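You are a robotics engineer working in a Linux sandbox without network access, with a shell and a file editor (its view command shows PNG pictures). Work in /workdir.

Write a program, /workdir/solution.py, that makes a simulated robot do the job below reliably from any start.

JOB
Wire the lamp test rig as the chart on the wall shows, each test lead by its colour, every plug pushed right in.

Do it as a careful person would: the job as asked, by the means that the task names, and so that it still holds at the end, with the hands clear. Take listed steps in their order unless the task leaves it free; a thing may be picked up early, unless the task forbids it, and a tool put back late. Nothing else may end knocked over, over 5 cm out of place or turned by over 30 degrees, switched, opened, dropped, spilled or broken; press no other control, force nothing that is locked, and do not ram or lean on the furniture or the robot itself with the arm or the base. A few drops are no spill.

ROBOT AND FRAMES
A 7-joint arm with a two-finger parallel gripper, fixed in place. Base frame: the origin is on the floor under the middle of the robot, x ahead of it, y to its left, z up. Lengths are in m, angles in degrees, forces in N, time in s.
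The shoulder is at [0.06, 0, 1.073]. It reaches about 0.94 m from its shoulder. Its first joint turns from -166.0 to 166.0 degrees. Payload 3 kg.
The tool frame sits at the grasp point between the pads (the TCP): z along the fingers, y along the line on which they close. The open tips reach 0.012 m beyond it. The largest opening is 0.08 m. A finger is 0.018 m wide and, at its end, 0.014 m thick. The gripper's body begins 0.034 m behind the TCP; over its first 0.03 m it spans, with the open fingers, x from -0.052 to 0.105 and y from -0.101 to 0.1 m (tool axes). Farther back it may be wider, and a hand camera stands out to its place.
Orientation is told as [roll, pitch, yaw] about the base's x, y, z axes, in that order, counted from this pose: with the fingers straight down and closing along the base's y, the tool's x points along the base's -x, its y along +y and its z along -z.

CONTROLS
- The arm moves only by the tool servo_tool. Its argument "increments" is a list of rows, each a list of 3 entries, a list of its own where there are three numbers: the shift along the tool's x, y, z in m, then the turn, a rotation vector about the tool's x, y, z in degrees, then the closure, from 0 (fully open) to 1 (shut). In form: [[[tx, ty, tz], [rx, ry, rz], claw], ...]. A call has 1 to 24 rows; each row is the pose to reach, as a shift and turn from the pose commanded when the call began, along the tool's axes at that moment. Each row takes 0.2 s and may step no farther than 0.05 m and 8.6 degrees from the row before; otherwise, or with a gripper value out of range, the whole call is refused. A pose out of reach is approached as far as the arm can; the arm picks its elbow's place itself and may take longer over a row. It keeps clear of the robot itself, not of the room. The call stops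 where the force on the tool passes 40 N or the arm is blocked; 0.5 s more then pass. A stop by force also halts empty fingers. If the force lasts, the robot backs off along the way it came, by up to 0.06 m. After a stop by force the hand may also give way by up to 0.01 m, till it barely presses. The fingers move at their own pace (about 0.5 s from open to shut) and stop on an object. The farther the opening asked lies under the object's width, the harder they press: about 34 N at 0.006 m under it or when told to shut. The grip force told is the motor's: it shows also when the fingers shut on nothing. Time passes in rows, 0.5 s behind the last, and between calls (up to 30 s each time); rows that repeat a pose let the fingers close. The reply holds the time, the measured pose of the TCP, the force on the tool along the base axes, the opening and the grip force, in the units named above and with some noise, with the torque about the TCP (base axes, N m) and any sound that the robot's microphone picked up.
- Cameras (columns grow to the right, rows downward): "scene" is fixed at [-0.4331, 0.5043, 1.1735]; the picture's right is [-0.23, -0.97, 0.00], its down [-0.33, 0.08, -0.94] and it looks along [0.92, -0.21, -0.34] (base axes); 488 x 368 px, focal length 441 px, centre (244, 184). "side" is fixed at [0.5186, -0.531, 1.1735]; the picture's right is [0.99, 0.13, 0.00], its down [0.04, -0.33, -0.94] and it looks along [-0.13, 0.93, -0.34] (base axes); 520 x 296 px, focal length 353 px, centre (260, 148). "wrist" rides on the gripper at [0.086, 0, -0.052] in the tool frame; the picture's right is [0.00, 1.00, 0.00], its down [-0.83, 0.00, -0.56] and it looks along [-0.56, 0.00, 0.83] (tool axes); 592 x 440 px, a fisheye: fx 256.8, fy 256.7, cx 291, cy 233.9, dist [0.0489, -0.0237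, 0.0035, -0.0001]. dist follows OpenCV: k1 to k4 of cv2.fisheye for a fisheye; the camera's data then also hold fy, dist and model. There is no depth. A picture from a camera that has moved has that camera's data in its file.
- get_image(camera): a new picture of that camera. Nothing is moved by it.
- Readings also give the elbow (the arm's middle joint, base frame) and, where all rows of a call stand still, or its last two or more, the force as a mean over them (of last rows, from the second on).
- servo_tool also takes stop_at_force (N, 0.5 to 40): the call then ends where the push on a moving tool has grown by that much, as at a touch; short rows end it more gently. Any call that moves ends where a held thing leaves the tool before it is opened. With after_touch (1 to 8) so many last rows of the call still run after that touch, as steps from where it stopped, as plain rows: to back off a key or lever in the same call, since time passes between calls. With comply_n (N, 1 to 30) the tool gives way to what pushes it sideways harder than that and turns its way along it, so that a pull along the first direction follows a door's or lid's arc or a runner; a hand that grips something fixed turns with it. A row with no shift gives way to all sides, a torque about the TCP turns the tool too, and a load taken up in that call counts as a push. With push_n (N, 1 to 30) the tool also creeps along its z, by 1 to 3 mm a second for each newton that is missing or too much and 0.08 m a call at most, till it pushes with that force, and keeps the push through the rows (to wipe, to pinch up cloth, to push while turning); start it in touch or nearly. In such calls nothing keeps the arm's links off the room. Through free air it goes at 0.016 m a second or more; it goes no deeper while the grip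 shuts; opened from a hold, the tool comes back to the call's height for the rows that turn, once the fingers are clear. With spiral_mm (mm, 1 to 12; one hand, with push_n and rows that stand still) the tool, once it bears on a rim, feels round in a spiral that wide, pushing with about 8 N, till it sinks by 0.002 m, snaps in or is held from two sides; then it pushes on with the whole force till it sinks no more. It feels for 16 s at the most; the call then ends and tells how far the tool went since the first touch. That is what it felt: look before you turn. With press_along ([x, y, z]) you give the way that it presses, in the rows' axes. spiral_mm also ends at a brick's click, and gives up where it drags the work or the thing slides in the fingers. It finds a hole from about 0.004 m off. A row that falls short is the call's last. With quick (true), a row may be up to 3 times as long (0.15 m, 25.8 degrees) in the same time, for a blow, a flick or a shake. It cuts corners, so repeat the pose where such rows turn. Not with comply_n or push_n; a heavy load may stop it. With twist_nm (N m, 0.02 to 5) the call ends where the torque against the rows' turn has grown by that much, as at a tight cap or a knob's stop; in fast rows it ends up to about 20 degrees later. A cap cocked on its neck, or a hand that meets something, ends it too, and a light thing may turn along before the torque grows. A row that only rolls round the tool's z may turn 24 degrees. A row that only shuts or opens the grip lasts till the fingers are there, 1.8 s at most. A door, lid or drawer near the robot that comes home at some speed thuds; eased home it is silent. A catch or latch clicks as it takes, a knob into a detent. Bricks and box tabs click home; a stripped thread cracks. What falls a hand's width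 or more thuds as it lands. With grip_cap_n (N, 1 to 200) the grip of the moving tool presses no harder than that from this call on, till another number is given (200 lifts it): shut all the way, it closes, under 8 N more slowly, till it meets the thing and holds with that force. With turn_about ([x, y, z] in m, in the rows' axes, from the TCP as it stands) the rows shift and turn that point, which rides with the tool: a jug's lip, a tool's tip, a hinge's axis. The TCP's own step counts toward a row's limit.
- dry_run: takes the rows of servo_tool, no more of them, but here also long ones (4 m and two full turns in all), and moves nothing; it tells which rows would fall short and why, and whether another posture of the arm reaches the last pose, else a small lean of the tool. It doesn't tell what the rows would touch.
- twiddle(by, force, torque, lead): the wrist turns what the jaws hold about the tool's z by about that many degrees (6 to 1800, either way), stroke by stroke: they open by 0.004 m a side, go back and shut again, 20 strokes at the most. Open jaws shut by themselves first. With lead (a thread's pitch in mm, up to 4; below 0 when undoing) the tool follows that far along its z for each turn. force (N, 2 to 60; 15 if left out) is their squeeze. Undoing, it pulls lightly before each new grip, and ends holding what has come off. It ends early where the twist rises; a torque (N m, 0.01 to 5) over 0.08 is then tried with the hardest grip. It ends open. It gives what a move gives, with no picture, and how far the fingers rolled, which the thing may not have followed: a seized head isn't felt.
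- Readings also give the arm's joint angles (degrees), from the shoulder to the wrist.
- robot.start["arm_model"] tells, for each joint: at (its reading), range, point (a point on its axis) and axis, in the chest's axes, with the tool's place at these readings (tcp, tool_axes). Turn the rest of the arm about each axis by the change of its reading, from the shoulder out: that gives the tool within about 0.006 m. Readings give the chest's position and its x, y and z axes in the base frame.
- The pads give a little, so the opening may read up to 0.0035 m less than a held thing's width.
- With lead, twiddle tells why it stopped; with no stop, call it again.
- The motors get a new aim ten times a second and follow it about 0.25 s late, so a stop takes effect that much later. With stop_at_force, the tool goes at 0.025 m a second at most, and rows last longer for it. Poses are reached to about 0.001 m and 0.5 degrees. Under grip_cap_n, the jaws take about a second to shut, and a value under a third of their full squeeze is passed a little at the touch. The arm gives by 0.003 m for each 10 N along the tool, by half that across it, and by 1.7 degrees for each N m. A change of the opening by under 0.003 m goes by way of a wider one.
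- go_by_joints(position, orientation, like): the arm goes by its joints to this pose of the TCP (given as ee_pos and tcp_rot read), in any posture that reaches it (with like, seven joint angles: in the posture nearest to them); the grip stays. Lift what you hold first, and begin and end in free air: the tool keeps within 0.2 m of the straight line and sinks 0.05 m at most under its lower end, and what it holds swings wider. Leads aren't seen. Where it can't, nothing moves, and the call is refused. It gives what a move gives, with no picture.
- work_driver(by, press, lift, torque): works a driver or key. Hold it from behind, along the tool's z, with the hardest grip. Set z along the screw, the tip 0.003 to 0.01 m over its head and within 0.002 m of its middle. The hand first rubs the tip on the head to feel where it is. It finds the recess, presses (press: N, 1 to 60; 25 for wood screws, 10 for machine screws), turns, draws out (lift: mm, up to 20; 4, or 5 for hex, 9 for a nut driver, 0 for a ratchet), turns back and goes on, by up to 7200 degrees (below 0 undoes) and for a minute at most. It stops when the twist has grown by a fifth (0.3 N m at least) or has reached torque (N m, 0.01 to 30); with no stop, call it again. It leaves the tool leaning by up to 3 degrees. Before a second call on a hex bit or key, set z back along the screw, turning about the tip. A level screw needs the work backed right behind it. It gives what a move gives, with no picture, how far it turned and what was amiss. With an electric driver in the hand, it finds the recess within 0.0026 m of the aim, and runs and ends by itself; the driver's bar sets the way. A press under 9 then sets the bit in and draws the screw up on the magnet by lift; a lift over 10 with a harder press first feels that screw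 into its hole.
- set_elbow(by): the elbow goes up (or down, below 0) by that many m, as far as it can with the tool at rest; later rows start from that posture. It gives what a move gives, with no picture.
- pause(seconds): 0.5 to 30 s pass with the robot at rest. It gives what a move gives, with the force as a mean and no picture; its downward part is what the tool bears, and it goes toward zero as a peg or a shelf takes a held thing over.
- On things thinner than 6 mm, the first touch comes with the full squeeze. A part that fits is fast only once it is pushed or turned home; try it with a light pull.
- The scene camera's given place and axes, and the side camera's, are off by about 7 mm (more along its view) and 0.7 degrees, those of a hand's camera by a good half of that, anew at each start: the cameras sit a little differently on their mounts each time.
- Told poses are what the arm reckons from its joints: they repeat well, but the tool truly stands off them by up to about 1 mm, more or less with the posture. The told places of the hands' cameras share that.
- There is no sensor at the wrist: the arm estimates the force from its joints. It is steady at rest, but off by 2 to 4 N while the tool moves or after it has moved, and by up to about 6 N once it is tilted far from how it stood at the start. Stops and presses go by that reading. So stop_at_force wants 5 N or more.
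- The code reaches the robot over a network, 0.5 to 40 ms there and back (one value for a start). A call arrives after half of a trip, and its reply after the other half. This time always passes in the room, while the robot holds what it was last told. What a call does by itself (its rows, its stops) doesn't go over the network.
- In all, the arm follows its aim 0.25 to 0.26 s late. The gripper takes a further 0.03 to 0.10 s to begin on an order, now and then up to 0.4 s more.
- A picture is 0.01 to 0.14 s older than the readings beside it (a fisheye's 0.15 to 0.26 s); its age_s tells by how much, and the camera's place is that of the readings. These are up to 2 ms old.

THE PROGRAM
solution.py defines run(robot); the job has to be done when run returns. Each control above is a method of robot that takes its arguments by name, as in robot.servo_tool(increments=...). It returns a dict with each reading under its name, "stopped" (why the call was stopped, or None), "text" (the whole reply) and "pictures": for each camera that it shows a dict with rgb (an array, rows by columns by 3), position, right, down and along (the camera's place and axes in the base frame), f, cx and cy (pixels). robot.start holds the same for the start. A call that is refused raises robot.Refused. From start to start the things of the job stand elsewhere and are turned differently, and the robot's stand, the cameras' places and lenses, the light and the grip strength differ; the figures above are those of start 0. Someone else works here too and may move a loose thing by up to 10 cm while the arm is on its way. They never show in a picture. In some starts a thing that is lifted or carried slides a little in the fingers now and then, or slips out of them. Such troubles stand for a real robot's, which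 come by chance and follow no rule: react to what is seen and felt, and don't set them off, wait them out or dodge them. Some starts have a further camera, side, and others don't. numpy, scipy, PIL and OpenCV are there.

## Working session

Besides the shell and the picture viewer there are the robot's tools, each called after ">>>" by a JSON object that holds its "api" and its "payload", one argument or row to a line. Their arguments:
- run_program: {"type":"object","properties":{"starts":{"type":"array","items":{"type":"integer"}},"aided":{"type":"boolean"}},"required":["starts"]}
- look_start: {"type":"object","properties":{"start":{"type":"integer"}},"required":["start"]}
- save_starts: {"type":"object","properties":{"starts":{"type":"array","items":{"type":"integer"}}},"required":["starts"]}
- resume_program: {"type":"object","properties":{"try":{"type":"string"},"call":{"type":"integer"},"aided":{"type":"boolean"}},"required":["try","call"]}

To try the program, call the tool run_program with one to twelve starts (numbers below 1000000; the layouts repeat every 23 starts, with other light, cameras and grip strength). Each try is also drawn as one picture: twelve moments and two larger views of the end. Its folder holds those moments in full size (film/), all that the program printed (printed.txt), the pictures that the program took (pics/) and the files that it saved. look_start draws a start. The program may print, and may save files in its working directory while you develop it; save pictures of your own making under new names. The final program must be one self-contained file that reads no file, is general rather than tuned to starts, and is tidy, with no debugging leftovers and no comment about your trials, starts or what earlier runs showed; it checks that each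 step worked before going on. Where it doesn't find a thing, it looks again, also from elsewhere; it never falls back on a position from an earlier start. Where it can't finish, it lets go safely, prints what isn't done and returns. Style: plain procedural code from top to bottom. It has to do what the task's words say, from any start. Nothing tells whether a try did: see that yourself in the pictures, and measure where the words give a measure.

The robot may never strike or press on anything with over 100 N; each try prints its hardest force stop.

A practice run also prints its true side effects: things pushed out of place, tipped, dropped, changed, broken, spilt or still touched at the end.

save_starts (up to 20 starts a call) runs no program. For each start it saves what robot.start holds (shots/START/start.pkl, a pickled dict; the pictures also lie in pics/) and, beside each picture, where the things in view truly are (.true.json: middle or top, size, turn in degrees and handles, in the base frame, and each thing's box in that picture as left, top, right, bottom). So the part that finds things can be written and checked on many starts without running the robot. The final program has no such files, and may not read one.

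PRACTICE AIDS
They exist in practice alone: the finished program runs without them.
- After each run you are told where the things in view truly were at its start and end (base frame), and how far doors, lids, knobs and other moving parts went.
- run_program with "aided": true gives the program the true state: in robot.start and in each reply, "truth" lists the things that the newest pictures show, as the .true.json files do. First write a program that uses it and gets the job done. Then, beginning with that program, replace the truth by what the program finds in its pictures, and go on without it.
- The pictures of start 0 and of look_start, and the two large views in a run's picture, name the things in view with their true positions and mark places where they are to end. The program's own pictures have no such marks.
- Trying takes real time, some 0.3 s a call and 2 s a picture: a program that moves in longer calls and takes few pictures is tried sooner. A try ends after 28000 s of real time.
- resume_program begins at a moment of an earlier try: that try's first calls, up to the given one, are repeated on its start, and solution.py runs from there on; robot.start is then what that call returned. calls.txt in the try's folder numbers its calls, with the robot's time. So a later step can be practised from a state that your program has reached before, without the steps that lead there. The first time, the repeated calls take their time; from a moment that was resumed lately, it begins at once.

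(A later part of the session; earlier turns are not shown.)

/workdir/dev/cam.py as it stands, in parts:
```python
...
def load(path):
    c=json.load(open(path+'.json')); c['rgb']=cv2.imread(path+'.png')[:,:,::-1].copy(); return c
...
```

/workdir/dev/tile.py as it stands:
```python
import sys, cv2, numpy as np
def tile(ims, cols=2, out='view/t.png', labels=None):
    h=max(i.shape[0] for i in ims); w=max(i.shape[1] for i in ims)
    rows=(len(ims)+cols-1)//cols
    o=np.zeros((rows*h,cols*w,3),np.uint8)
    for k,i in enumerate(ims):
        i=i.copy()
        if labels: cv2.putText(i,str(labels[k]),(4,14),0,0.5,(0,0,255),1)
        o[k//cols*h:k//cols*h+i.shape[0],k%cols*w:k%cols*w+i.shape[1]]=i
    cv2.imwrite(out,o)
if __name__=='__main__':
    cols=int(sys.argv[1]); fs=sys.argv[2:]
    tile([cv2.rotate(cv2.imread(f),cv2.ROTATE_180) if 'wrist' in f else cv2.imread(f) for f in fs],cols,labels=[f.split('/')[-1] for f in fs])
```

>>> {"api": "run_program", "payload": {
  "starts": [1,2,3,4,5,6,7,8,16,17,21,22],
  "aided": true
}}

```text
start 1: the program ran to its end; ended at 7 s after 6 calls; force stops 0; side effects: none; picture: runs/005_start1/film.png
truly, at the start (base frame, m): red test lead middle [0.176, 0.368, 0.743]; red test plug middle [0.214, 0.483, 0.747], turned -43.0 degrees; red test plug middle [0.289, 0.419, 0.747], turned -43.0 degrees; black test lead middle [0.24, 0.421, 0.742]; black test plug middle [0.268, 0.567, 0.746], turned -46.0 degrees; black test plug middle [0.387, 0.446, 0.746], turned -46.0 degrees; yellow test lead middle [0.335, 0.283, 0.742]; yellow test plug middle [0.44, 0.345, 0.746], turned -84.0 degrees; yellow test plug middle [0.451, 0.246, 0.746], turned -84.0 degrees; blue test lead middle [0.589,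 0.084, 0.742]; blue test plug middle [0.629, 0.2, 0.746], turned -43.0 degrees; blue test plug middle [0.702, 0.131, 0.746], turned -43.0 degrees
truly, at the end (base frame, m): red test lead middle [0.176, 0.368, 0.743]; red test plug middle [0.214, 0.483, 0.747], turned -43.0 degrees; red test plug middle [0.289, 0.419, 0.747], turned -43.0 degrees; black test lead middle [0.24, 0.421, 0.742]; black test plug middle [0.268, 0.567, 0.746], turned -46.0 degrees; black test plug middle [0.387, 0.446, 0.746], turned -46.0 degrees; yellow test lead middle [0.335, 0.283, 0.742]; yellow test plug middle [0.44, 0.345, 0.746], turned -84.0 degrees; yellow test plug middle [0.451, 0.246, 0.746], turned -84.0 degrees; blue test lead middle [0.589, 0.084, 0.742]; blue test plug middle [0.629, 0.2, 0.746], turned -43.0 degrees; blue test plug middle [0.702, 0.131, 0.746], turned -43.0 degrees
[0.46697568 0.52440823 0.84524745] 48.3155354806108

start 2: the program ran to its end; ended at 6 s after 6 calls; force stops 0; side effects: none; picture: runs/005_start2/film.png
truly, at the start (base frame, m): red test lead middle [0.261, 0.446, 0.742]; red test plug middle [0.32, 0.553, 0.746], turned -53.0 degrees; red test plug middle [0.38, 0.473, 0.746], turned -53.0 degrees; black test lead middle [0.405, 0.232, 0.742]; black test plug middle [0.414, 0.38, 0.746], turned -38.0 degrees; black test plug middle [0.547, 0.275, 0.746], turned -38.0 degrees; yellow test lead middle [0.573, 0.08, 0.742]; yellow test plug middle [0.554, 0.201, 0.746], turned -15.0 degrees; yellow test plug middle [0.651, 0.175, 0.746], turned -15.0 degrees; blue test lead middle [0.595, -0.058, 0.735]; blue test plug middle [0.604, 0.064, 0.747], turned -28.0 degrees; blue test plug middle [0.69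, 0.016, 0.746], turned -29.0 degrees
truly, at the end (base frame, m): red test lead middle [0.261, 0.446, 0.742]; red test plug middle [0.32, 0.553, 0.746], turned -53.0 degrees; red test plug middle [0.38, 0.473, 0.746], turned -53.0 degrees; black test lead middle [0.405, 0.232, 0.742]; black test plug middle [0.414, 0.38, 0.746], turned -38.0 degrees; black test plug middle [0.547, 0.275, 0.746], turned -38.0 degrees; yellow test lead middle [0.573, 0.08, 0.742]; yellow test plug middle [0.554, 0.201, 0.746], turned -15.0 degrees; yellow test plug middle [0.651, 0.175, 0.746], turned -15.0 degrees; blue test lead middle [0.595, -0.058, 0.735]; blue test plug middle [0.604, 0.064, 0.747], turned -28.0 degrees; blue test plug middle [0.69, 0.016, 0.746], turned -29.0 degrees
[0.60247647 0.46135937 0.8460717 ] 37.44386643862286

start 3: the program ran to its end; ended at 6 s after 6 calls; force stops 0; side effects: none; picture: runs/005_start3/film.png
truly, at the start (base frame, m): red test lead middle [0.225, 0.374, 0.743]; red test plug middle [0.317, 0.451, 0.747], turned -71.0 degrees; red test plug middle [0.345, 0.369, 0.747], turned -71.0 degrees; black test lead middle [0.298, 0.385, 0.742]; black test plug middle [0.371, 0.512, 0.746], turned -67.0 degrees; black test plug middle [0.447, 0.359, 0.746], turned -65.0 degrees; yellow test lead middle [0.517, 0.155, 0.742]; yellow test plug middle [0.53, 0.276, 0.746], turned -30.0 degrees; yellow test plug middle [0.616, 0.225, 0.746], turned -30.0 degrees; blue test lead middle [0.611, -0.004, 0.742]; blue test plug middle [0.63, 0.116, 0.746], turned -33.0 degrees; blue test plug middle [0.713, 0.062, 0.746], turned -33.0 degrees
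truly, at the end (base frame, m): red test lead middle [0.225, 0.374, 0.743]; red test plug middle [0.317, 0.451, 0.747], turned -71.0 degrees; red test plug middle [0.345, 0.369, 0.747], turned -71.0 degrees; black test lead middle [0.298, 0.385, 0.742]; black test plug middle [0.371, 0.512, 0.746], turned -67.0 degrees; black test plug middle [0.447, 0.359, 0.746], turned -65.0 degrees; yellow test lead middle [0.517, 0.155, 0.742]; yellow test plug middle [0.53, 0.276, 0.746], turned -30.0 degrees; yellow test plug middle [0.616, 0.225, 0.746], turned -30.0 degrees; blue test lead middle [0.611, -0.004, 0.742]; blue test plug middle [0.63, 0.116, 0.746], turned -33.0 degrees; blue test plug middle [0.713, 0.062, 0.746], turned -33.0 degrees
[0.57059266 0.48884745 0.85194699] 40.58786351262611

start 4: the program ran to its end; ended at 6 s after 6 calls; force stops 0; side effects: none; picture: runs/005_start4/film.png
truly, at the start (base frame, m): red test lead middle [0.186, 0.537, 0.741]; red test plug middle [0.254, 0.638, 0.746], turned -58.0 degrees; red test plug middle [0.307, 0.555, 0.746], turned -58.0 degrees; black test lead middle [0.368, 0.457, 0.742]; black test plug middle [0.377, 0.605, 0.746], turned -38.0 degrees; black test plug middle [0.511, 0.5, 0.746], turned -38.0 degrees; yellow test lead middle [0.464, 0.27, 0.742]; yellow test plug middle [0.485, 0.391, 0.746], turned -34.0 degrees; yellow test plug middle [0.568, 0.335, 0.746], turned -34.0 degrees; blue test lead middle [0.676, 0.193, 0.742]; blue test plug middle [0.702, 0.312, 0.746], turned -37.0 degrees; blue test plug middle [0.782, 0.253, 0.746], turned -37.0 degrees
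truly, at the end (base frame, m): red test lead middle [0.186, 0.537, 0.741]; red test plug middle [0.254, 0.638, 0.746], turned -58.0 degrees; red test plug middle [0.307, 0.555, 0.746], turned -58.0 degrees; black test lead middle [0.368, 0.457, 0.742]; black test plug middle [0.377, 0.605, 0.746], turned -38.0 degrees; black test plug middle [0.511, 0.5, 0.746], turned -38.0 degrees; yellow test lead middle [0.464, 0.27, 0.742]; yellow test plug middle [0.485, 0.391, 0.746], turned -34.0 degrees; yellow test plug middle [0.568, 0.335, 0.746], turned -34.0 degrees; blue test lead middle [0.676, 0.193, 0.742]; blue test plug middle [0.702, 0.312, 0.746], turned -37.0 degrees; blue test plug middle [0.782, 0.253, 0.746], turned -37.0 degrees
[0.56170072 0.60674735 0.85823591] 47.2078039139201

start 5: the program ran to its end; ended at 7 s after 6 calls; force stops 0; side effects: none; picture: runs/005_start5/film.png
truly, at the start (base frame, m): red test lead middle [0.13, 0.498, 0.742]; red test plug middle [0.207, 0.593, 0.746], turned -63.0 degrees; red test plug middle [0.252, 0.504, 0.746], turned -63.0 degrees; black test lead middle [0.277, 0.305, 0.742]; black test plug middle [0.325, 0.446, 0.746], turned -53.0 degrees; black test plug middle [0.427, 0.309, 0.746], turned -54.0 degrees; yellow test lead middle [0.394, 0.207, 0.743]; yellow test plug middle [0.366, 0.332, 0.747], turned -10.0 degrees; yellow test plug middle [0.479, 0.298, 0.746], turned -18.0 degrees; blue test lead middle [0.537, 0.096, 0.742]; blue test plug middle [0.508, 0.214, 0.746], turned -10.0 degrees; blue test plug middle [0.606, 0.197, 0.746], turned -10.0 degrees
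truly, at the end (base frame, m): red test lead middle [0.13, 0.498, 0.742]; red test plug middle [0.207, 0.593, 0.746], turned -63.0 degrees; red test plug middle [0.252, 0.504, 0.746], turned -63.0 degrees; black test lead middle [0.277, 0.305, 0.742]; black test plug middle [0.325, 0.446, 0.746], turned -53.0 degrees; black test plug middle [0.427, 0.309, 0.746], turned -54.0 degrees; yellow test lead middle [0.394, 0.207, 0.743]; yellow test plug middle [0.366, 0.332, 0.747], turned -10.0 degrees; yellow test plug middle [0.479, 0.298, 0.746], turned -18.0 degrees; blue test lead middle [0.537, 0.096, 0.742]; blue test plug middle [0.508, 0.214, 0.746], turned -10.0 degrees; blue test plug middle [0.606, 0.197, 0.746], turned -10.0 degrees
[0.50259473 0.4881655  0.84805825] 44.16561520834629

start 6: the program ran to its end; ended at 6 s after 6 calls; force stops 0; side effects: none; picture: runs/005_start6/film.png
truly, at the start (base frame, m): red test lead middle [0.327, 0.39, 0.742]; red test plug middle [0.419, 0.47, 0.746], turned -73.0 degrees; red test plug middle [0.448, 0.375, 0.746], turned -73.0 degrees; black test lead middle [0.471, 0.24, 0.742]; black test plug middle [0.528, 0.377, 0.746], turned -57.0 degrees; black test plug middle [0.62, 0.234, 0.746], turned -57.0 degrees; yellow test lead middle [0.376, 0.215, 0.742]; yellow test plug middle [0.469, 0.294, 0.747], turned -73.0 degrees; yellow test plug middle [0.497, 0.199, 0.747], turned -74.0 degrees; blue test lead middle [0.566, 0.033, 0.742]; blue test plug middle [0.608, 0.148, 0.746], turned -44.0 degrees; blue test plug middle [0.679, 0.079, 0.746], turned -44.0 degrees
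truly, at the end (base frame, m): red test lead middle [0.327, 0.39, 0.742]; red test plug middle [0.419, 0.47, 0.746], turned -73.0 degrees; red test plug middle [0.448, 0.375, 0.746], turned -73.0 degrees; black test lead middle [0.471, 0.24, 0.742]; black test plug middle [0.528, 0.377, 0.746], turned -57.0 degrees; black test plug middle [0.62, 0.234, 0.746], turned -57.0 degrees; yellow test lead middle [0.376, 0.215, 0.742]; yellow test plug middle [0.469, 0.294, 0.747], turned -73.0 degrees; yellow test plug middle [0.497, 0.199, 0.747], turned -74.0 degrees; blue test lead middle [0.566, 0.033, 0.742]; blue test plug middle [0.608, 0.148, 0.746], turned -44.0 degrees; blue test plug middle [0.679, 0.079, 0.746], turned -44.0 degrees
[0.60582325 0.46453097 0.84111923] 37.480139341961944

start 7: the program ran to its end; ended at 7 s after 6 calls; force stops 0; side effects: none; picture: runs/005_start7/film.png
truly, at the start (base frame, m): red test lead middle [0.306, 0.532, 0.742]; red test plug middle [0.353, 0.645, 0.746], turned -46.0 degrees; red test plug middle [0.422, 0.572, 0.746], turned -46.0 degrees; black test lead middle [0.42, 0.41, 0.742]; black test plug middle [0.5, 0.536, 0.746], turned -68.0 degrees; black test plug middle [0.565, 0.379, 0.746], turned -68.0 degrees; yellow test lead middle [0.55, 0.251, 0.742]; yellow test plug middle [0.618, 0.353, 0.746], turned -58.0 degrees; yellow test plug middle [0.671, 0.268, 0.746], turned -58.0 degrees; blue test lead middle [0.679, 0.196, 0.742]; blue test plug middle [0.769, 0.279, 0.746], turned -71.0 degrees; blue test plug middle [0.801, 0.185, 0.746], turned -71.0 degrees
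truly, at the end (base frame, m): red test lead middle [0.306, 0.532, 0.742]; red test plug middle [0.353, 0.645, 0.746], turned -46.0 degrees; red test plug middle [0.422, 0.572, 0.746], turned -46.0 degrees; black test lead middle [0.42, 0.41, 0.742]; black test plug middle [0.5, 0.536, 0.746], turned -68.0 degrees; black test plug middle [0.565, 0.379, 0.746], turned -68.0 degrees; yellow test lead middle [0.55, 0.251, 0.742]; yellow test plug middle [0.618, 0.353, 0.746], turned -58.0 degrees; yellow test plug middle [0.671, 0.268, 0.746], turned -58.0 degrees; blue test lead middle [0.679, 0.196, 0.742]; blue test plug middle [0.769, 0.279, 0.746], turned -71.0 degrees; blue test plug middle [0.801, 0.185, 0.746], turned -71.0 degrees
[0.63483545 0.56077149 0.85215475] 41.45524216137797

start 8: the program ran to its end; ended at 7 s after 6 calls; force stops 0; side effects: none; picture: runs/005_start8/film.png
truly, at the start (base frame, m): red test lead middle [0.281, 0.415, 0.743]; red test plug middle [0.378, 0.49, 0.746], turned -76.0 degrees; red test plug middle [0.401, 0.393, 0.747], turned -78.0 degrees; black test lead middle [0.41, 0.315, 0.742]; black test plug middle [0.443, 0.46, 0.746], turned -48.0 degrees; black test plug middle [0.557, 0.334, 0.746], turned -48.0 degrees; yellow test lead middle [0.481, 0.152, 0.742]; yellow test plug middle [0.551, 0.253, 0.746], turned -59.0 degrees; yellow test plug middle [0.603, 0.167, 0.746], turned -58.0 degrees; blue test lead middle [0.58, 0.125, 0.743]; blue test plug middle [0.676, 0.201, 0.746], turned -76.0 degrees; blue test plug middle [0.701, 0.104, 0.746], turned -76.0 degrees
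truly, at the end (base frame, m): red test lead middle [0.281, 0.415, 0.743]; red test plug middle [0.378, 0.49, 0.746], turned -76.0 degrees; red test plug middle [0.401, 0.393, 0.747], turned -78.0 degrees; black test lead middle [0.41, 0.315, 0.742]; black test plug middle [0.443, 0.46, 0.746], turned -48.0 degrees; black test plug middle [0.557, 0.334, 0.746], turned -48.0 degrees; yellow test lead middle [0.481, 0.152, 0.742]; yellow test plug middle [0.551, 0.253, 0.746], turned -59.0 degrees; yellow test plug middle [0.603, 0.167, 0.746], turned -58.0 degrees; blue test lead middle [0.58, 0.125, 0.743]; blue test plug middle [0.676, 0.201, 0.746], turned -76.0 degrees; blue test plug middle [0.701, 0.104, 0.746], turned -76.0 degrees
[0.57623514 0.49026884 0.85030572] 40.39159690484294

start 16: the program ran to its end; ended at 6 s after 6 calls; force stops 0; side effects: none; picture: runs/005_start16/film.png
truly, at the start (base frame, m): red test lead middle [0.37, 0.269, 0.741]; red test plug middle [0.412, 0.383, 0.746], turned -44.0 degrees; red test plug middle [0.483, 0.314, 0.746], turned -44.0 degrees; black test lead middle [0.401, 0.366, 0.743]; black test plug middle [0.434, 0.506, 0.746], turned -44.0 degrees; black test plug middle [0.556, 0.388, 0.746], turned -44.0 degrees; yellow test lead middle [0.565, 0.141, 0.742]; yellow test plug middle [0.626, 0.247, 0.746], turned -54.0 degrees; yellow test plug middle [0.685, 0.166, 0.746], turned -54.0 degrees; blue test lead middle [0.745, 0.027, 0.742]; blue test plug middle [0.757, 0.149, 0.746], turned -30.0 degrees; blue test plug middle [0.843, 0.099, 0.746], turned -30.0 degrees
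truly, at the end (base frame, m): red test lead middle [0.37, 0.269, 0.741]; red test plug middle [0.412, 0.383, 0.746], turned -44.0 degrees; red test plug middle [0.483, 0.314, 0.746], turned -44.0 degrees; black test lead middle [0.401, 0.366, 0.743]; black test plug middle [0.434, 0.506, 0.746], turned -44.0 degrees; black test plug middle [0.556, 0.388, 0.746], turned -44.0 degrees; yellow test lead middle [0.565, 0.141, 0.742]; yellow test plug middle [0.626, 0.247, 0.746], turned -54.0 degrees; yellow test plug middle [0.685, 0.166, 0.746], turned -54.0 degrees; blue test lead middle [0.745, 0.027, 0.742]; blue test plug middle [0.757, 0.149, 0.746], turned -30.0 degrees; blue test plug middle [0.843, 0.099, 0.746], turned -30.0 degrees
[0.68005848 0.46535073 0.84458306] 34.3830742552847

start 17: the program ran to its end; ended at 6 s after 6 calls; force stops 0; side effects: none; picture: runs/005_start17/film.png
truly, at the start (base frame, m): red test lead middle [0.289, 0.417, 0.742]; red test plug middle [0.307, 0.538, 0.746], turned -33.0 degrees; red test plug middle [0.391, 0.484, 0.746], turned -33.0 degrees; black test lead middle [0.436, 0.268, 0.742]; black test plug middle [0.428, 0.417, 0.746], turned -32.0 degrees; black test plug middle [0.572, 0.327, 0.746], turned -32.0 degrees; yellow test lead middle [0.553, 0.151, 0.742]; yellow test plug middle [0.623, 0.251, 0.746], turned -59.0 degrees; yellow test plug middle [0.674, 0.165, 0.746], turned -59.0 degrees; blue test lead middle [0.637, -0.046, 0.742]; blue test plug middle [0.597, 0.07, 0.746], turned -5.0 degrees; blue test plug middle [0.696, 0.061, 0.746], turned -5.0 degrees
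truly, at the end (base frame, m): red test lead middle [0.289, 0.417, 0.742]; red test plug middle [0.307, 0.538, 0.746], turned -33.0 degrees; red test plug middle [0.391, 0.484, 0.746], turned -33.0 degrees; black test lead middle [0.436, 0.268, 0.742]; black test plug middle [0.428, 0.417, 0.746], turned -32.0 degrees; black test plug middle [0.572, 0.327, 0.746], turned -32.0 degrees; yellow test lead middle [0.553, 0.151, 0.742]; yellow test plug middle [0.623, 0.251, 0.746], turned -59.0 degrees; yellow test plug middle [0.674, 0.165, 0.746], turned -59.0 degrees; blue test lead middle [0.637, -0.046, 0.742]; blue test plug middle [0.597, 0.07, 0.746], turned -5.0 degrees; blue test plug middle [0.696, 0.061, 0.746], turned -5.0 degrees
[0.60311156 0.45891763 0.85298989] 37.26811070071336

start 21: the program ran to its end; ended at 8 s after 6 calls; force stops 0; side effects: none; picture: runs/005_start21/film.png
truly, at the start (base frame, m): red test lead middle [0.206, 0.649, 0.742]; red test plug middle [0.302, 0.725, 0.746], turned -76.0 degrees; red test plug middle [0.327, 0.629, 0.746], turned -76.0 degrees; black test lead middle [0.356, 0.46, 0.743]; black test plug middle [0.435, 0.586, 0.746], turned -67.0 degrees; black test plug middle [0.502, 0.43, 0.746], turned -67.0 degrees; yellow test lead middle [0.46, 0.403, 0.742]; yellow test plug middle [0.536, 0.498, 0.746], turned -63.0 degrees; yellow test plug middle [0.582, 0.408, 0.746], turned -63.0 degrees; blue test lead middle [0.646, 0.156, 0.742]; blue test plug middle [0.643, 0.278, 0.746], turned -23.0 degrees; blue test plug middle [0.736, 0.24, 0.746], turned -23.0 degrees
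truly, at the end (base frame, m): red test lead middle [0.206, 0.649, 0.742]; red test plug middle [0.302, 0.725, 0.746], turned -76.0 degrees; red test plug middle [0.327, 0.629, 0.746], turned -76.0 degrees; black test lead middle [0.356, 0.46, 0.743]; black test plug middle [0.435, 0.586, 0.746], turned -67.0 degrees; black test plug middle [0.502, 0.43, 0.746], turned -67.0 degrees; yellow test lead middle [0.46, 0.403, 0.742]; yellow test plug middle [0.536, 0.498, 0.746], turned -63.0 degrees; yellow test plug middle [0.582, 0.408, 0.746], turned -63.0 degrees; blue test lead middle [0.646, 0.156, 0.742]; blue test plug middle [0.643, 0.278, 0.746], turned -23.0 degrees; blue test plug middle [0.736, 0.24, 0.746], turned -23.0 degrees
[0.57359471 0.62807246 0.84633363] 47.59573485225261

start 22: the program ran to its end; ended at 7 s after 6 calls; force stops 0; side effects: none; picture: runs/005_start22/film.png
truly, at the start (base frame, m): red test lead middle [0.344, 0.535, 0.742]; red test plug middle [0.374, 0.653, 0.746], turned -38.0 degrees; red test plug middle [0.452, 0.591, 0.746], turned -38.0 degrees; black test lead middle [0.419, 0.401, 0.743]; black test plug middle [0.52, 0.515, 0.746], turned -77.0 degrees; black test plug middle [0.558, 0.331, 0.746], turned -83.0 degrees; yellow test lead middle [0.485, 0.276, 0.742]; yellow test plug middle [0.541, 0.387, 0.746], turned -54.0 degrees; yellow test plug middle [0.601, 0.307, 0.746], turned -49.0 degrees; blue test lead middle [0.661, 0.2, 0.742]; blue test plug middle [0.714, 0.309, 0.746], turned -50.0 degrees; blue test plug middle [0.778, 0.233, 0.746], turned -50.0 degrees
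truly, at the end (base frame, m): red test lead middle [0.344, 0.535, 0.742]; red test plug middle [0.374, 0.653, 0.746], turned -38.0 degrees; red test plug middle [0.452, 0.591, 0.746], turned -38.0 degrees; black test lead middle [0.419, 0.401, 0.743]; black test plug middle [0.52, 0.515, 0.746], turned -77.0 degrees; black test plug middle [0.558, 0.331, 0.746], turned -83.0 degrees; yellow test lead middle [0.485, 0.276, 0.742]; yellow test plug middle [0.541, 0.387, 0.746], turned -54.0 degrees; yellow test plug middle [0.601, 0.307, 0.746], turned -49.0 degrees; blue test lead middle [0.661, 0.2, 0.742]; blue test plug middle [0.714, 0.309, 0.746], turned -50.0 degrees; blue test plug middle [0.778, 0.233, 0.746], turned -50.0 degrees
[0.63500526 0.56030288 0.84992672] 41.423874470215274
```

```bash
cd /workdir; ls runs/005_start1/pics/; python3 dev/tile.py 3 runs/005_start{1,16,17}/pics/0*[1-9]_wrist.png
```

```text
000_scene.json
000_scene.png
000_side.json
000_side.png
000_wrist.json
000_wrist.png
002_wrist.json
002_wrist.png
005_wrist.json
005_wrist.png
007_wrist.json
007_wrist.png
```

View /workdir/view/t.png

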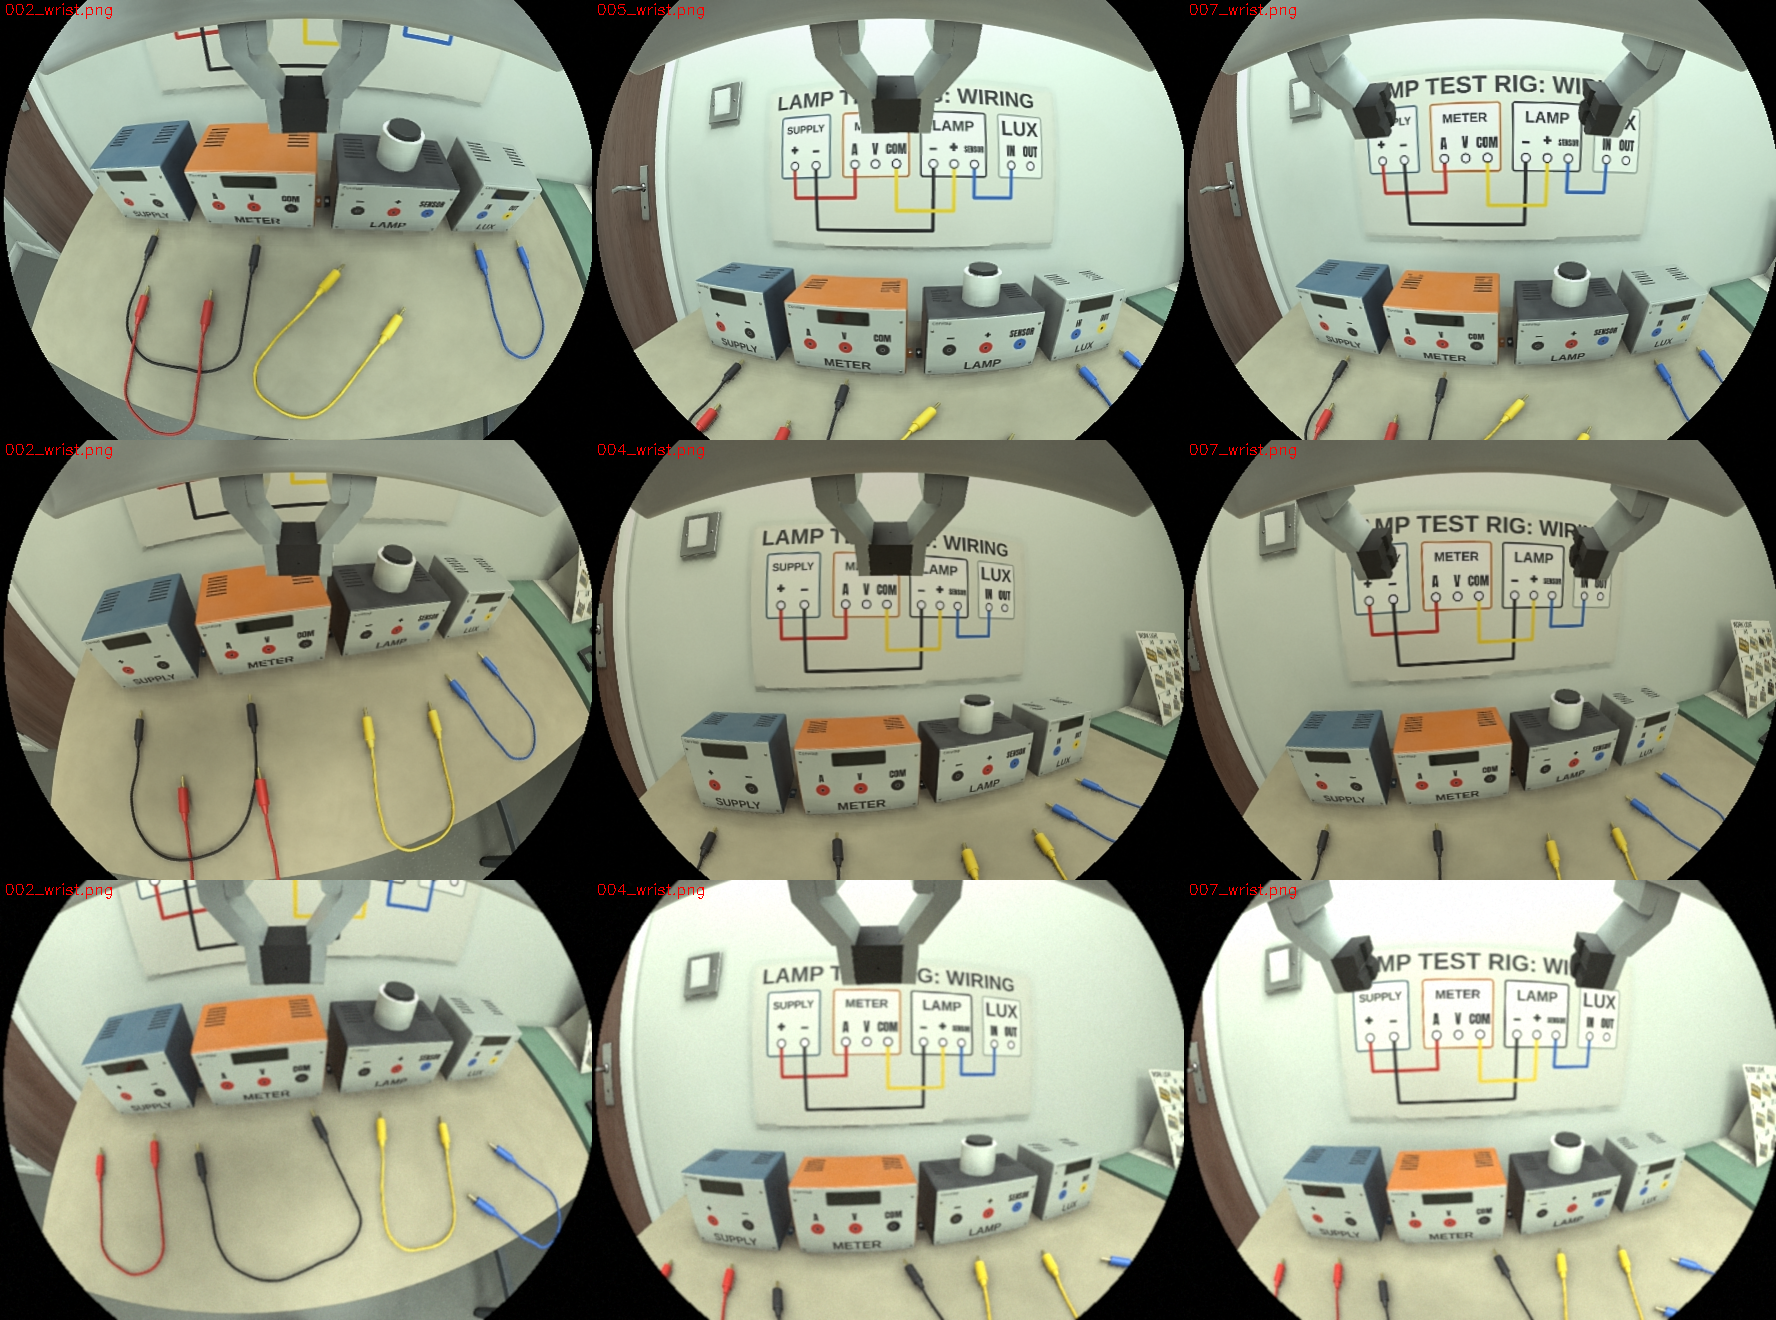

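```bash
cd /workdir; mkdir -p src; cat > src/00_head.py <<'E'
"""Wire the lamp test rig as the wall chart shows.

The hand camera finds the row of sockets, reads the chart and is calibrated on the sockets.
Each plug is then picked off the bench, measured in the fingers, pushed into its socket and checked.
"""
from itertools import combinations
from types import SimpleNamespace

import cv2
import numpy as np
from scipy.optimize import least_squares
from scipy.spatial.transform import Rotation

UP = np.array([0.0, 0.0, 1.0])
FINGERS_DOWN = np.diag([-1.0, 1.0, -1.0])

# The sockets from left to right: name, ring colour, distance along the row of instruments.
SOCKETS = [("SUPPLY +", "red", 0.0), ("SUPPLY -", "black", 0.060),
           ("METER A", "red", 0.163), ("METER V", "red", 0.215), ("METER COM", "black", 0.267),
           ("LAMP -", "black", 0.358), ("LAMP +", "red", 0.410), ("LAMP SENSOR", "blue", 0.462),
           ("LUX IN", "blue", 0.562), ("LUX OUT", "yellow", 0.617)]
ROW = np.array([s[2] for s in SOCKETS])
RING_RADIUS = 0.0095
SOCKET_HEIGHT = 0.043
COLOURS = ("red", "black", "yellow", "blue")


E
cat > src/10_geom.py <<'E'
# ---------------------------------------------------------------- geometry and cameras

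def unit(v):
    return v / np.linalg.norm(v, axis=-1, keepdims=True)


def level(heading):
    """The level direction with this heading (degrees)."""
    return np.array([np.cos(np.radians(heading)), np.sin(np.radians(heading)), 0.0])


def heading_of(v):
    return np.degrees(np.arctan2(v[1], v[0]))


def wrap(angle):
    return (angle + 180.0) % 360.0 - 180.0


def hand_axes(heading, tilt):
    """Tool axes with the fingers leaning towards the heading and the camera trailing."""
    t = np.radians(tilt)
    z = np.sin(t) * level(heading) - np.cos(t) * UP
    x = -np.cos(t) * level(heading) - np.sin(t) * UP
    return np.column_stack([x, np.cross(z, x), z])


def make_view(picture, mount=np.zeros(6)):
    """A picture with its camera's pose, corrected by a shift and a turn on the camera's mount."""
    axes = np.column_stack([picture["right"], picture["down"], picture["along"]])
    return SimpleNamespace(
        picture=picture, rgb=picture["rgb"], dist=picture.get("dist"),
        focal=np.array([picture["f"], picture.get("fy", picture["f"])]),
        centre=np.array([picture["cx"], picture["cy"]]),
        origin=np.asarray(picture["position"]) + axes @ mount[:3],
        axes=axes @ Rotation.from_rotvec(mount[3:]).as_matrix())


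def fisheye_gain(view, angle):
    return 1.0 + sum(k * angle ** (2 * i + 2) for i, k in enumerate(view.dist))


def project(view, points):
    q = (np.asarray(points) - view.origin) @ view.axes
    if view.dist is None:
        scale = 1.0 / np.maximum(q[..., 2], 1e-6)
    else:
        off_axis = np.maximum(np.hypot(q[..., 0], q[..., 1]), 1e-9)
        angle = np.minimum(np.arctan2(off_axis, q[..., 2]), 1.6)
        scale = angle * fisheye_gain(view, angle) / off_axis
    return view.centre + view.focal * q[..., :2] * scale[..., None]


def rays(view, pixels):
    xy = (np.asarray(pixels, float) - view.centre) / view.focal
    radius = np.maximum(np.linalg.norm(xy, axis=-1, keepdims=True), 1e-9)
    angle = np.arctan(radius)
    if view.dist is not None:
        for _ in range(8):
            angle = radius / fisheye_gain(view, angle)
    return np.concatenate([xy / radius * np.sin(angle), np.cos(angle)], axis=-1) @ view.axes.T


def on_plane(view, pixels, point, normal):
    """Where the rays of these pixels meet a plane."""
    d = rays(view, pixels)
    return view.origin + d * ((point - view.origin) @ normal / (d @ normal))[..., None]


def triangulate(sightings):
    """The point nearest to the rays of (view, pixel) pairs."""
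    across = [np.eye(3) - np.outer(d, d) for d in (rays(v, px) for v, px in sightings)]
    return np.linalg.solve(sum(across), sum(m @ v.origin for m, (v, _) in zip(across, sightings)))


def sample(view, points, image=None):
    """The picture's values at an array (rows, columns, 3) of points in space."""
    px = project(view, points).astype(np.float32)
    image = view.rgb if image is None else image
    return cv2.remap(image.astype(np.float32), px[..., 0], px[..., 1], cv2.INTER_LINEAR)


def plane_grid(origin, across, down, columns, rows):
    return origin + columns[None, :, None] * across + rows[:, None, None] * down


def colour_masks(rgb):
    """Which pixels are clearly red, yellow or blue."""
    r, g, b = np.moveaxis(rgb.astype(np.float32) + 4.0, -1, 0)
    return {"red": (r > 1.55 * g) & (r > 1.55 * b) & (g - b < 0.3 * (r - b)) & (r > 50),
            "yellow": (g > 1.65 * b) & (g > 0.72 * r) & (g < 1.15 * r) & (r > 70),
            "blue": (b > 1.45 * r) & (b > 1.15 * g) & (b > 50)}


def blobs(mask, smallest, largest=np.inf):
    """Centres of the patches of a mask, the biggest first."""
    _, _, stats, centres = cv2.connectedComponentsWithStats(mask.astype(np.uint8))
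    order = 1 + np.argsort(-stats[1:, cv2.CC_STAT_AREA])
    return [centres[k] for k in order if smallest <= stats[k, cv2.CC_STAT_AREA] <= largest]


E
cat > src/30_rig.py <<'E'
# ---------------------------------------------------------------- finding the rig

def meter_pixel(view):
    """The middle of the orange meter in a picture, or None."""
    hue, sat, val = cv2.split(cv2.cvtColor(cv2.GaussianBlur(view.rgb, (0, 0), 0.8), cv2.COLOR_RGB2HSV))
    orange = ((hue >= 7) & (hue <= 19) & (sat > 120) & (val > 60)).astype(np.uint8)
    found = blobs(cv2.morphologyEx(orange, cv2.MORPH_OPEN, np.ones((3, 3), np.uint8)), 150)
    return found[0] if found else None


def match_socket_row(view):
    """Socket positions and the heading into the panels, from the ring colours in one picture."""
    masks = colour_masks(cv2.GaussianBlur(view.rgb, (0, 0), 0.6))
    spots = {c: np.array(blobs(m, 8, 400)).reshape(-1, 2) for c, m in masks.items()}
    coloured = [k for k, s in enumerate(SOCKETS) if s[1] in spots and len(spots[s[1]])]
    best, best_score = None, 4.0
    for i, j in combinations(coloured, 2):
        if ROW[j] - ROW[i] < 0.25:
            continue
        for a in rays(view, spots[SOCKETS[i][1]]):
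            for b in rays(view, spots[SOCKETS[j][1]]):
                if max(a[2], b[2]) > -0.1:
                    continue
                span = a / a[2] - b / b[2]
                drop = (ROW[j] - ROW[i]) / max(np.linalg.norm(span), 1e-6)
                if not 0.05 < drop < 0.6 or np.cross(span, a)[2] <= 0:
                    continue
                row = view.origin - drop * a / a[2] + np.outer(ROW - ROW[i], unit(span))
                px = project(view, row)
                miss = np.array([np.linalg.norm(spots[SOCKETS[k][1]] - px[k], axis=1).min() for k in coloured])
                score = np.sum(1.0 / (1.0 + (miss / 3.0) ** 2))
                if score > best_score:
                    best, best_score = (row, heading_of(span) + 90.0), score
    return best


def measure_ring(view, centre, heading, search=0.004):
    """The pixel at the middle of the socket ring expected about `centre`, or None."""
    right = level(heading - 90.0)
    px_size = np.linalg.norm(centre - view.origin) / view.focal[0]
    angles = np.linspace(0.0, 2.0 * np.pi, 48, endpoint=False)
    circle = np.column_stack([np.cos(angles), np.sin(angles)])
    spokes = circle @ np.array([right, UP])
    steps = np.arange(-search, search + 1e-6, 0.001)
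    middles = plane_grid(centre, right, UP, steps, steps).reshape(-1, 1, 3)
    darkest = view.rgb.min(axis=2)
    inner, outer = (sample(view, middles + r * spokes, darkest) for r in (0.0072, 0.0122))
    centre = middles[np.argmax(np.percentile(outer - inner, 25, axis=1) + np.mean(outer - inner, axis=1)), 0]
    radii = RING_RADIUS + np.linspace(-1.0, 1.0, 25) * np.clip(2.5 * px_size, 0.002, 0.0035)
    for _ in range(3):
        profile = sample(view, centre + spokes[:, None] * radii[None, :, None], darkest)
        low, high = profile[:, :3].mean(axis=1), profile[:, -3:].mean(axis=1)
        good = (high > 1.35 * low + 6.0) & (high < 1.3 * np.median(high))
        if good.sum() < 38:
            return None
        inside = np.clip((high[:, None] - profile) / np.maximum(high - low, 1.0)[:, None], 0.0, 1.0)
        edge = radii[0] + inside.mean(axis=1) * (radii[-1] - radii[0])
        terms = np.column_stack([circle, np.ones(48), np.cos(2 * angles)])
        fit = np.linalg.lstsq(terms[good], edge[good], rcond=None)[0]
        centre = centre + fit[0] * right + fit[1] * UP
    if np.std((terms @ fit - edge)[good]) > 0.3 * px_size + 0.0001 or abs(fit[2] - RING_RADIUS) > 0.0015:
        return None
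    return project(view, centre)


E
cat > dev/lib.py <<'E'
import glob,sys,json,pickle,os
sys.path.insert(0,'/workdir/dev')
from tile import tile
exec(''.join(open(f).read() for f in sorted(glob.glob('/workdir/src/[0-8]*.py'))))
np.set_printoptions(suppress=True,linewidth=160,precision=4)
def loadpic(path):
    path=path.replace('.png','')
    c=json.load(open(path+'.json')); c['rgb']=cv2.imread(path+'.png')[:,:,::-1].copy(); return c
def bgr(x): return np.clip(x,0,255).astype(np.uint8)[:,:,::-1].copy()
E
cat > /tmp/a.py <<'E'
exec(open('dev/lib.py').read())
import time
for d in sorted(glob.glob('runs/005_*')):
    log=pickle.load(open(d+'/log.pkl','rb'))
    vs=[make_view(r['pictures']['wrist']) for r in log]
    t=time.time(); ms=[match_socket_row(v) for v in vs]; t=time.time()-t
    print(d,round(t,2),[None if m is None else (m[0][4].round(3),round(float(m[1]),1)) for m in ms])
    row,h=ms[1]
    v=vs[1]
    px=[measure_ring(v,p,h,0.008) for p in row]
    print('   ',np.array([[np.nan]*2 if q is None else [(on_plane(v,q,row[0],level(h))-p)@level(h-90),(on_plane(v,q,row[0],level(h))-p)[2]] for p,q in zip(row,px)]).T.round(4)[0]*1000)
E
python3 /tmp/a.py
```

```text
runs/005_start1 0.09 [(array([0.454, 0.439, 0.786]), 45.5), (array([0.457, 0.438, 0.784]), 45.6), (array([0.457, 0.438, 0.785]), 45.5)]
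    [ 2.9  1.4 -0.1 -0.6 -0.9 -0.9 -0.5  0.   1.7  4.1]
runs/005_start16 0.07 [(array([0.668, 0.376, 0.782]), 45.2), (array([0.671, 0.377, 0.786]), 45.2), (array([0.671, 0.377, 0.784]), 45.1)]
    [ 0.3  0.1  0.1  0.  -0.1 -0.  -0.1  0.1  0.2 -0.6]
runs/005_start17 0.11 [(array([0.594, 0.375, 0.799]), 44.7), (array([0.588, 0.371, 0.795]), 44.7), (array([0.589, 0.372, 0.796]), 44.7)]
    [-0.1 -0.1  0.1  0.1 -0.   0.1  0.1  0.1 -0.2  1. ]
runs/005_start2 0.09 [(array([0.594, 0.376, 0.782]), 44.5), (array([0.596, 0.38 , 0.783]), 44.5), (array([0.595, 0.38 , 0.782]), 44.6)]
    [-2.8 -1.6  0.1  0.7  1.   1.3  1.3  1.   0.  -0.8]
runs/005_start21 0.1 [(array([0.559, 0.549, 0.79 ]), 45.2), (array([0.558, 0.549, 0.789]), 45.1), (array([0.559, 0.549, 0.79 ]), 45.1)]
    [ 0.7  0.3 -0.1 -0.2 -0.3 -0.4 -0.2 -0.1  0.2  1.6]
runs/005_start22 0.1 [(array([0.629, 0.476, 0.798]), 44.5), (array([0.624, 0.473, 0.792]), 44.5), (array([0.625, 0.473, 0.793]), 44.4)]
    [-1.7 -1.1 -0.2  0.1  0.4  0.5  0.4  0.3 -0.3  0. ]
runs/005_start3 0.09 [(array([0.563, 0.407, 0.78 ]), 44.4), (array([0.566, 0.412, 0.782]), 44.3), (array([0.566, 0.412, 0.781]), 44.4)]
    [-3.1 -1.9 -0.1  0.3  0.7  0.8  0.6  0.1 -1.  -1. ]
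runs/005_start4 0.1 [(array([0.572, 0.552, 0.78 ]), 45.3), (array([0.574, 0.555, 0.79 ]), 45.1), (array([0.574, 0.556, 0.788]), 45.1)]
    [ 0.3 -0.  -0.3 -0.4 -0.4 -0.4 -0.4 -0.3 -0.1  1.1]
runs/005_start5 0.1 [(array([0.489, 0.404, 0.792]), 44.7), (array([0.487, 0.405, 0.788]), 44.5), (array([0.488, 0.405, 0.789]), 44.7)]
    [-1.  -0.5 -0.   0.   0.1  0.2  0.1 -0.1 -0.5  0.1]
runs/005_start6 0.08 [(array([0.596, 0.372, 0.785]), 44.9), (array([0.598, 0.372, 0.786]), 44.8), (array([0.597, 0.372, 0.785]), 44.8)]
    [ 0.  -0.  -0.1 -0.1 -0.1 -0.1 -0.1 -0.1 -0.1  1. ]
runs/005_start7 0.1 [(array([0.627, 0.473, 0.792]), 44.6), (array([0.625, 0.474, 0.785]), 44.5), (array([0.625, 0.473, 0.786]), 44.6)]
    [-2.  -1.2  0.   0.4  0.7  0.7  0.5  0.1 -0.9 -1. ]
runs/005_start8 0.1 [(array([0.558, 0.407, 0.794]), 45.2), (array([0.556, 0.405, 0.79 ]), 45.2), (array([0.556, 0.405, 0.792]), 45.1)]
    [-0.1 -0.3 -0.4 -0.4 -0.4 -0.2 -0.   0.   0.6  2.7]
```

```bash
cd /workdir; cat > src/20_move.py <<'E'
# ---------------------------------------------------------------- moving

def tcp(job):
    return np.array(job.reading["ee_pos"])


def tool_axes(job):
    return Rotation.from_euler("xyz", job.reading["tcp_rot"], degrees=True).as_matrix() @ FINGERS_DOWN


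def force(job):
    return np.array(job.reading["contact_force"])


def servo(job, rows, **options):
    job.reading = job.robot.servo_tool(increments=rows, **options)
    return not job.reading["stopped"]


def row_towards(job, position, axes):
    """The shift and turn, in the tool's axes, from where the tool is to a pose."""
    now = tool_axes(job)
    return now.T @ (position - tcp(job)), Rotation.from_matrix(now.T @ axes).as_rotvec(degrees=True)


def move(job, position, axes=None, step=0.03, rest=0, **options):
    """Go in a straight line; False if the arm was stopped on the way."""
    axes = tool_axes(job) if axes is None else axes
    for _ in range(8):
        shift, turn = row_towards(job, position, axes)
        count = max(1, int(np.ceil(max(np.linalg.norm(shift) / step, np.linalg.norm(turn) / 6.0))))
        parts = np.minimum(np.arange(1, count + rest + 1) / count, 1.0)[:24]
        if not servo(job, [[list(shift * s), list(turn * s), job.claw] for s in parts], **options):
            return False
        if parts[-1] == 1.0:
            return True
    return False


def settle(job, position, axes, tolerance=0.0003):
    """Take out what is left of the error after a move."""
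    for _ in range(4):
        shift, turn = row_towards(job, position, axes)
        if np.linalg.norm(shift) < tolerance and np.linalg.norm(turn) < 0.5:
            break
        move(job, position, axes, rest=1)


def set_opening(job, opening, **options):
    job.claw = float(np.clip(1.0 - opening / 0.08, 0.0, 1.0))
    servo(job, [[[0, 0, 0], [0, 0, 0], job.claw]] * 2, **options)


def look(job):
    """A picture from the hand camera."""
    return make_view(job.robot.get_image(camera="wrist")["pictures"]["wrist"], job.mount)


E
cat > src/35_calib.py <<'E'
def sight_rings(view, sockets, heading, search=0.004):
    """(picture, socket number, pixel) for each ring that a view shows well."""
    seen = []
    for k, centre in enumerate(sockets):
        sight = unit(centre - view.origin)
        if sight @ level(heading) > 0.5 and sight @ view.axes[:, 2] > 0.55:
            pixel = measure_ring(view, centre, heading, search)
            if pixel is not None:
                seen.append((view.picture, k, pixel))
    return seen


def fit_rig(sightings, first, heading, mount):
    """The sockets, their heading and the camera's mount that best explain the ring sightings."""
    pictures = list({id(p): p for p, _, _ in sightings}.values())
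    groups = [([k for p, k, _ in sightings if p is q], [px for p, _, px in sightings if p is q]) for q in pictures]

    def misses(x):
        sockets = x[:3] + np.outer(ROW, level(x[3] - 90.0))
        off = [(project(make_view(p, x[4:]), sockets[ks]) - px).ravel() for p, (ks, px) in zip(pictures, groups)]
        return np.concatenate(off + [x[4:7] / 0.01, x[7:] / 0.02])

    fit = least_squares(misses, np.r_[first, heading, mount], loss="soft_l1", f_scale=0.5, x_scale="jac")
    x = fit.x
    return x[:3] + np.outer(ROW, level(x[3] - 90.0)), x[3], x[4:], np.sqrt(np.mean(fit.fun ** 2))


E
cat > dev/exp1.py <<'E'
import pickle
def survey(job):
    vs=[make_view(p) for p in job.robot.start['pictures'].values()]
    M=triangulate([(v,meter_pixel(v)) for v in vs])
    H=heading_of(M); job.claw=1.0
    move(job,M-0.27*level(H)+0.06*level(H-90)+0.2*UP,hand_axes(H,50),rest=2)
    v=look(job); sockets,h=match_socket_row(v)
    seen=sight_rings(v,sockets,h,0.008)
    mid=sockets.mean(0); d=level(h); r=level(h-90)
    for back,right,up,turn,tilt in [(0.10,-0.12,0.17,-30,15),(0.09,-0.18,0.12,25,0),(0.10,0.0,0.13,0,35),(0.09,0.16,0.12,-30,5),(0.10,0.14,0.15,30,20),(0.12,0,0.25,0,0)]:
        move(job,mid-back*d+right*r+up*UP,hand_axes(h+turn,tilt),rest=2)
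        v=look(job); s=sight_rings(v,sockets,h,0.009); seen+=s
        sockets,h,job.mount,rms=fit_rig(seen,sockets[0],h,job.mount)
        print(len(s),sockets[0].round(4),round(h,2),(job.mount*1000).round(2),round(rms,2))
    job.sockets,job.heading=sockets,h
    pickle.dump((sockets,h,job.mount,seen),open('calib.pkl','wb'))
def show(job,tag=''):
    r=job.reading; print(tag,r['time_s'],r['ee_pos'],r['tcp_rot'],'F',r['contact_force'],'o',r['opening'],r['grasp_force'],r['stopped'] or '')
def run(robot):
    job=SimpleNamespace(robot=robot,reading=robot.start,claw=0.0,mount=np.zeros(6))
    survey(job)
    h=job.heading; d=level(h); r=level(h-90)
    c=np.array([0.256,0.505,0.7465]); a=level(13)
    A=hand_axes(13,12)
    g=c-0.013*a+0.0085*A[:,2]*-1
    set_opening(job,0.035)
    move(job,g+0.12*UP,A,rest=2); look(job)
    move(job,g+0.05*UP,A,rest=2); look(job)
    move(job,g+0.02*UP,A,rest=2); settle(job,g+0.02*UP,A); look(job); show(job)
    move(job,g,A,step=0.005,rest=2); look(job); show(job,g)
    set_opening(job,0.0); show(job); set_opening(job,0.0); show(job); look(job)
    move(job,g+0.04*UP,A,step=0.01,rest=2); show(job); look(job)
    S=job.sockets[2]; A=hand_axes(h,12)
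    p=S-(0.037+0.02)*d-0.0085*A[:,2]
    move(job,p,A,rest=2); show(job,p); settle(job,p,A); show(job); look(job); robot.get_image(camera='side')
    p=p+0.016*d
    move(job,p,A,rest=2); show(job,p); settle(job,p,A); show(job); look(job)
    for k in range(13):
        servo(job,[[list(tool_axes(job).T@d*0.002),[0,0,0],1.0]]*3); show(job,round((tcp(job)-p)@d,4))
        if force(job)@d<-25: break
    look(job); robot.get_image(camera='side')
    print(job.reading['text'])
    set_opening(job,0.03); show(job); look(job)
    move(job,tcp(job)+0.04*UP-0.02*d,rest=2); look(job)
    move(job,tcp(job)+0.08*UP-0.04*d,rest=2); look(job)
E
cat src/[0-8]*.py dev/exp1.py > solution.py
```

```text
(no output)
```

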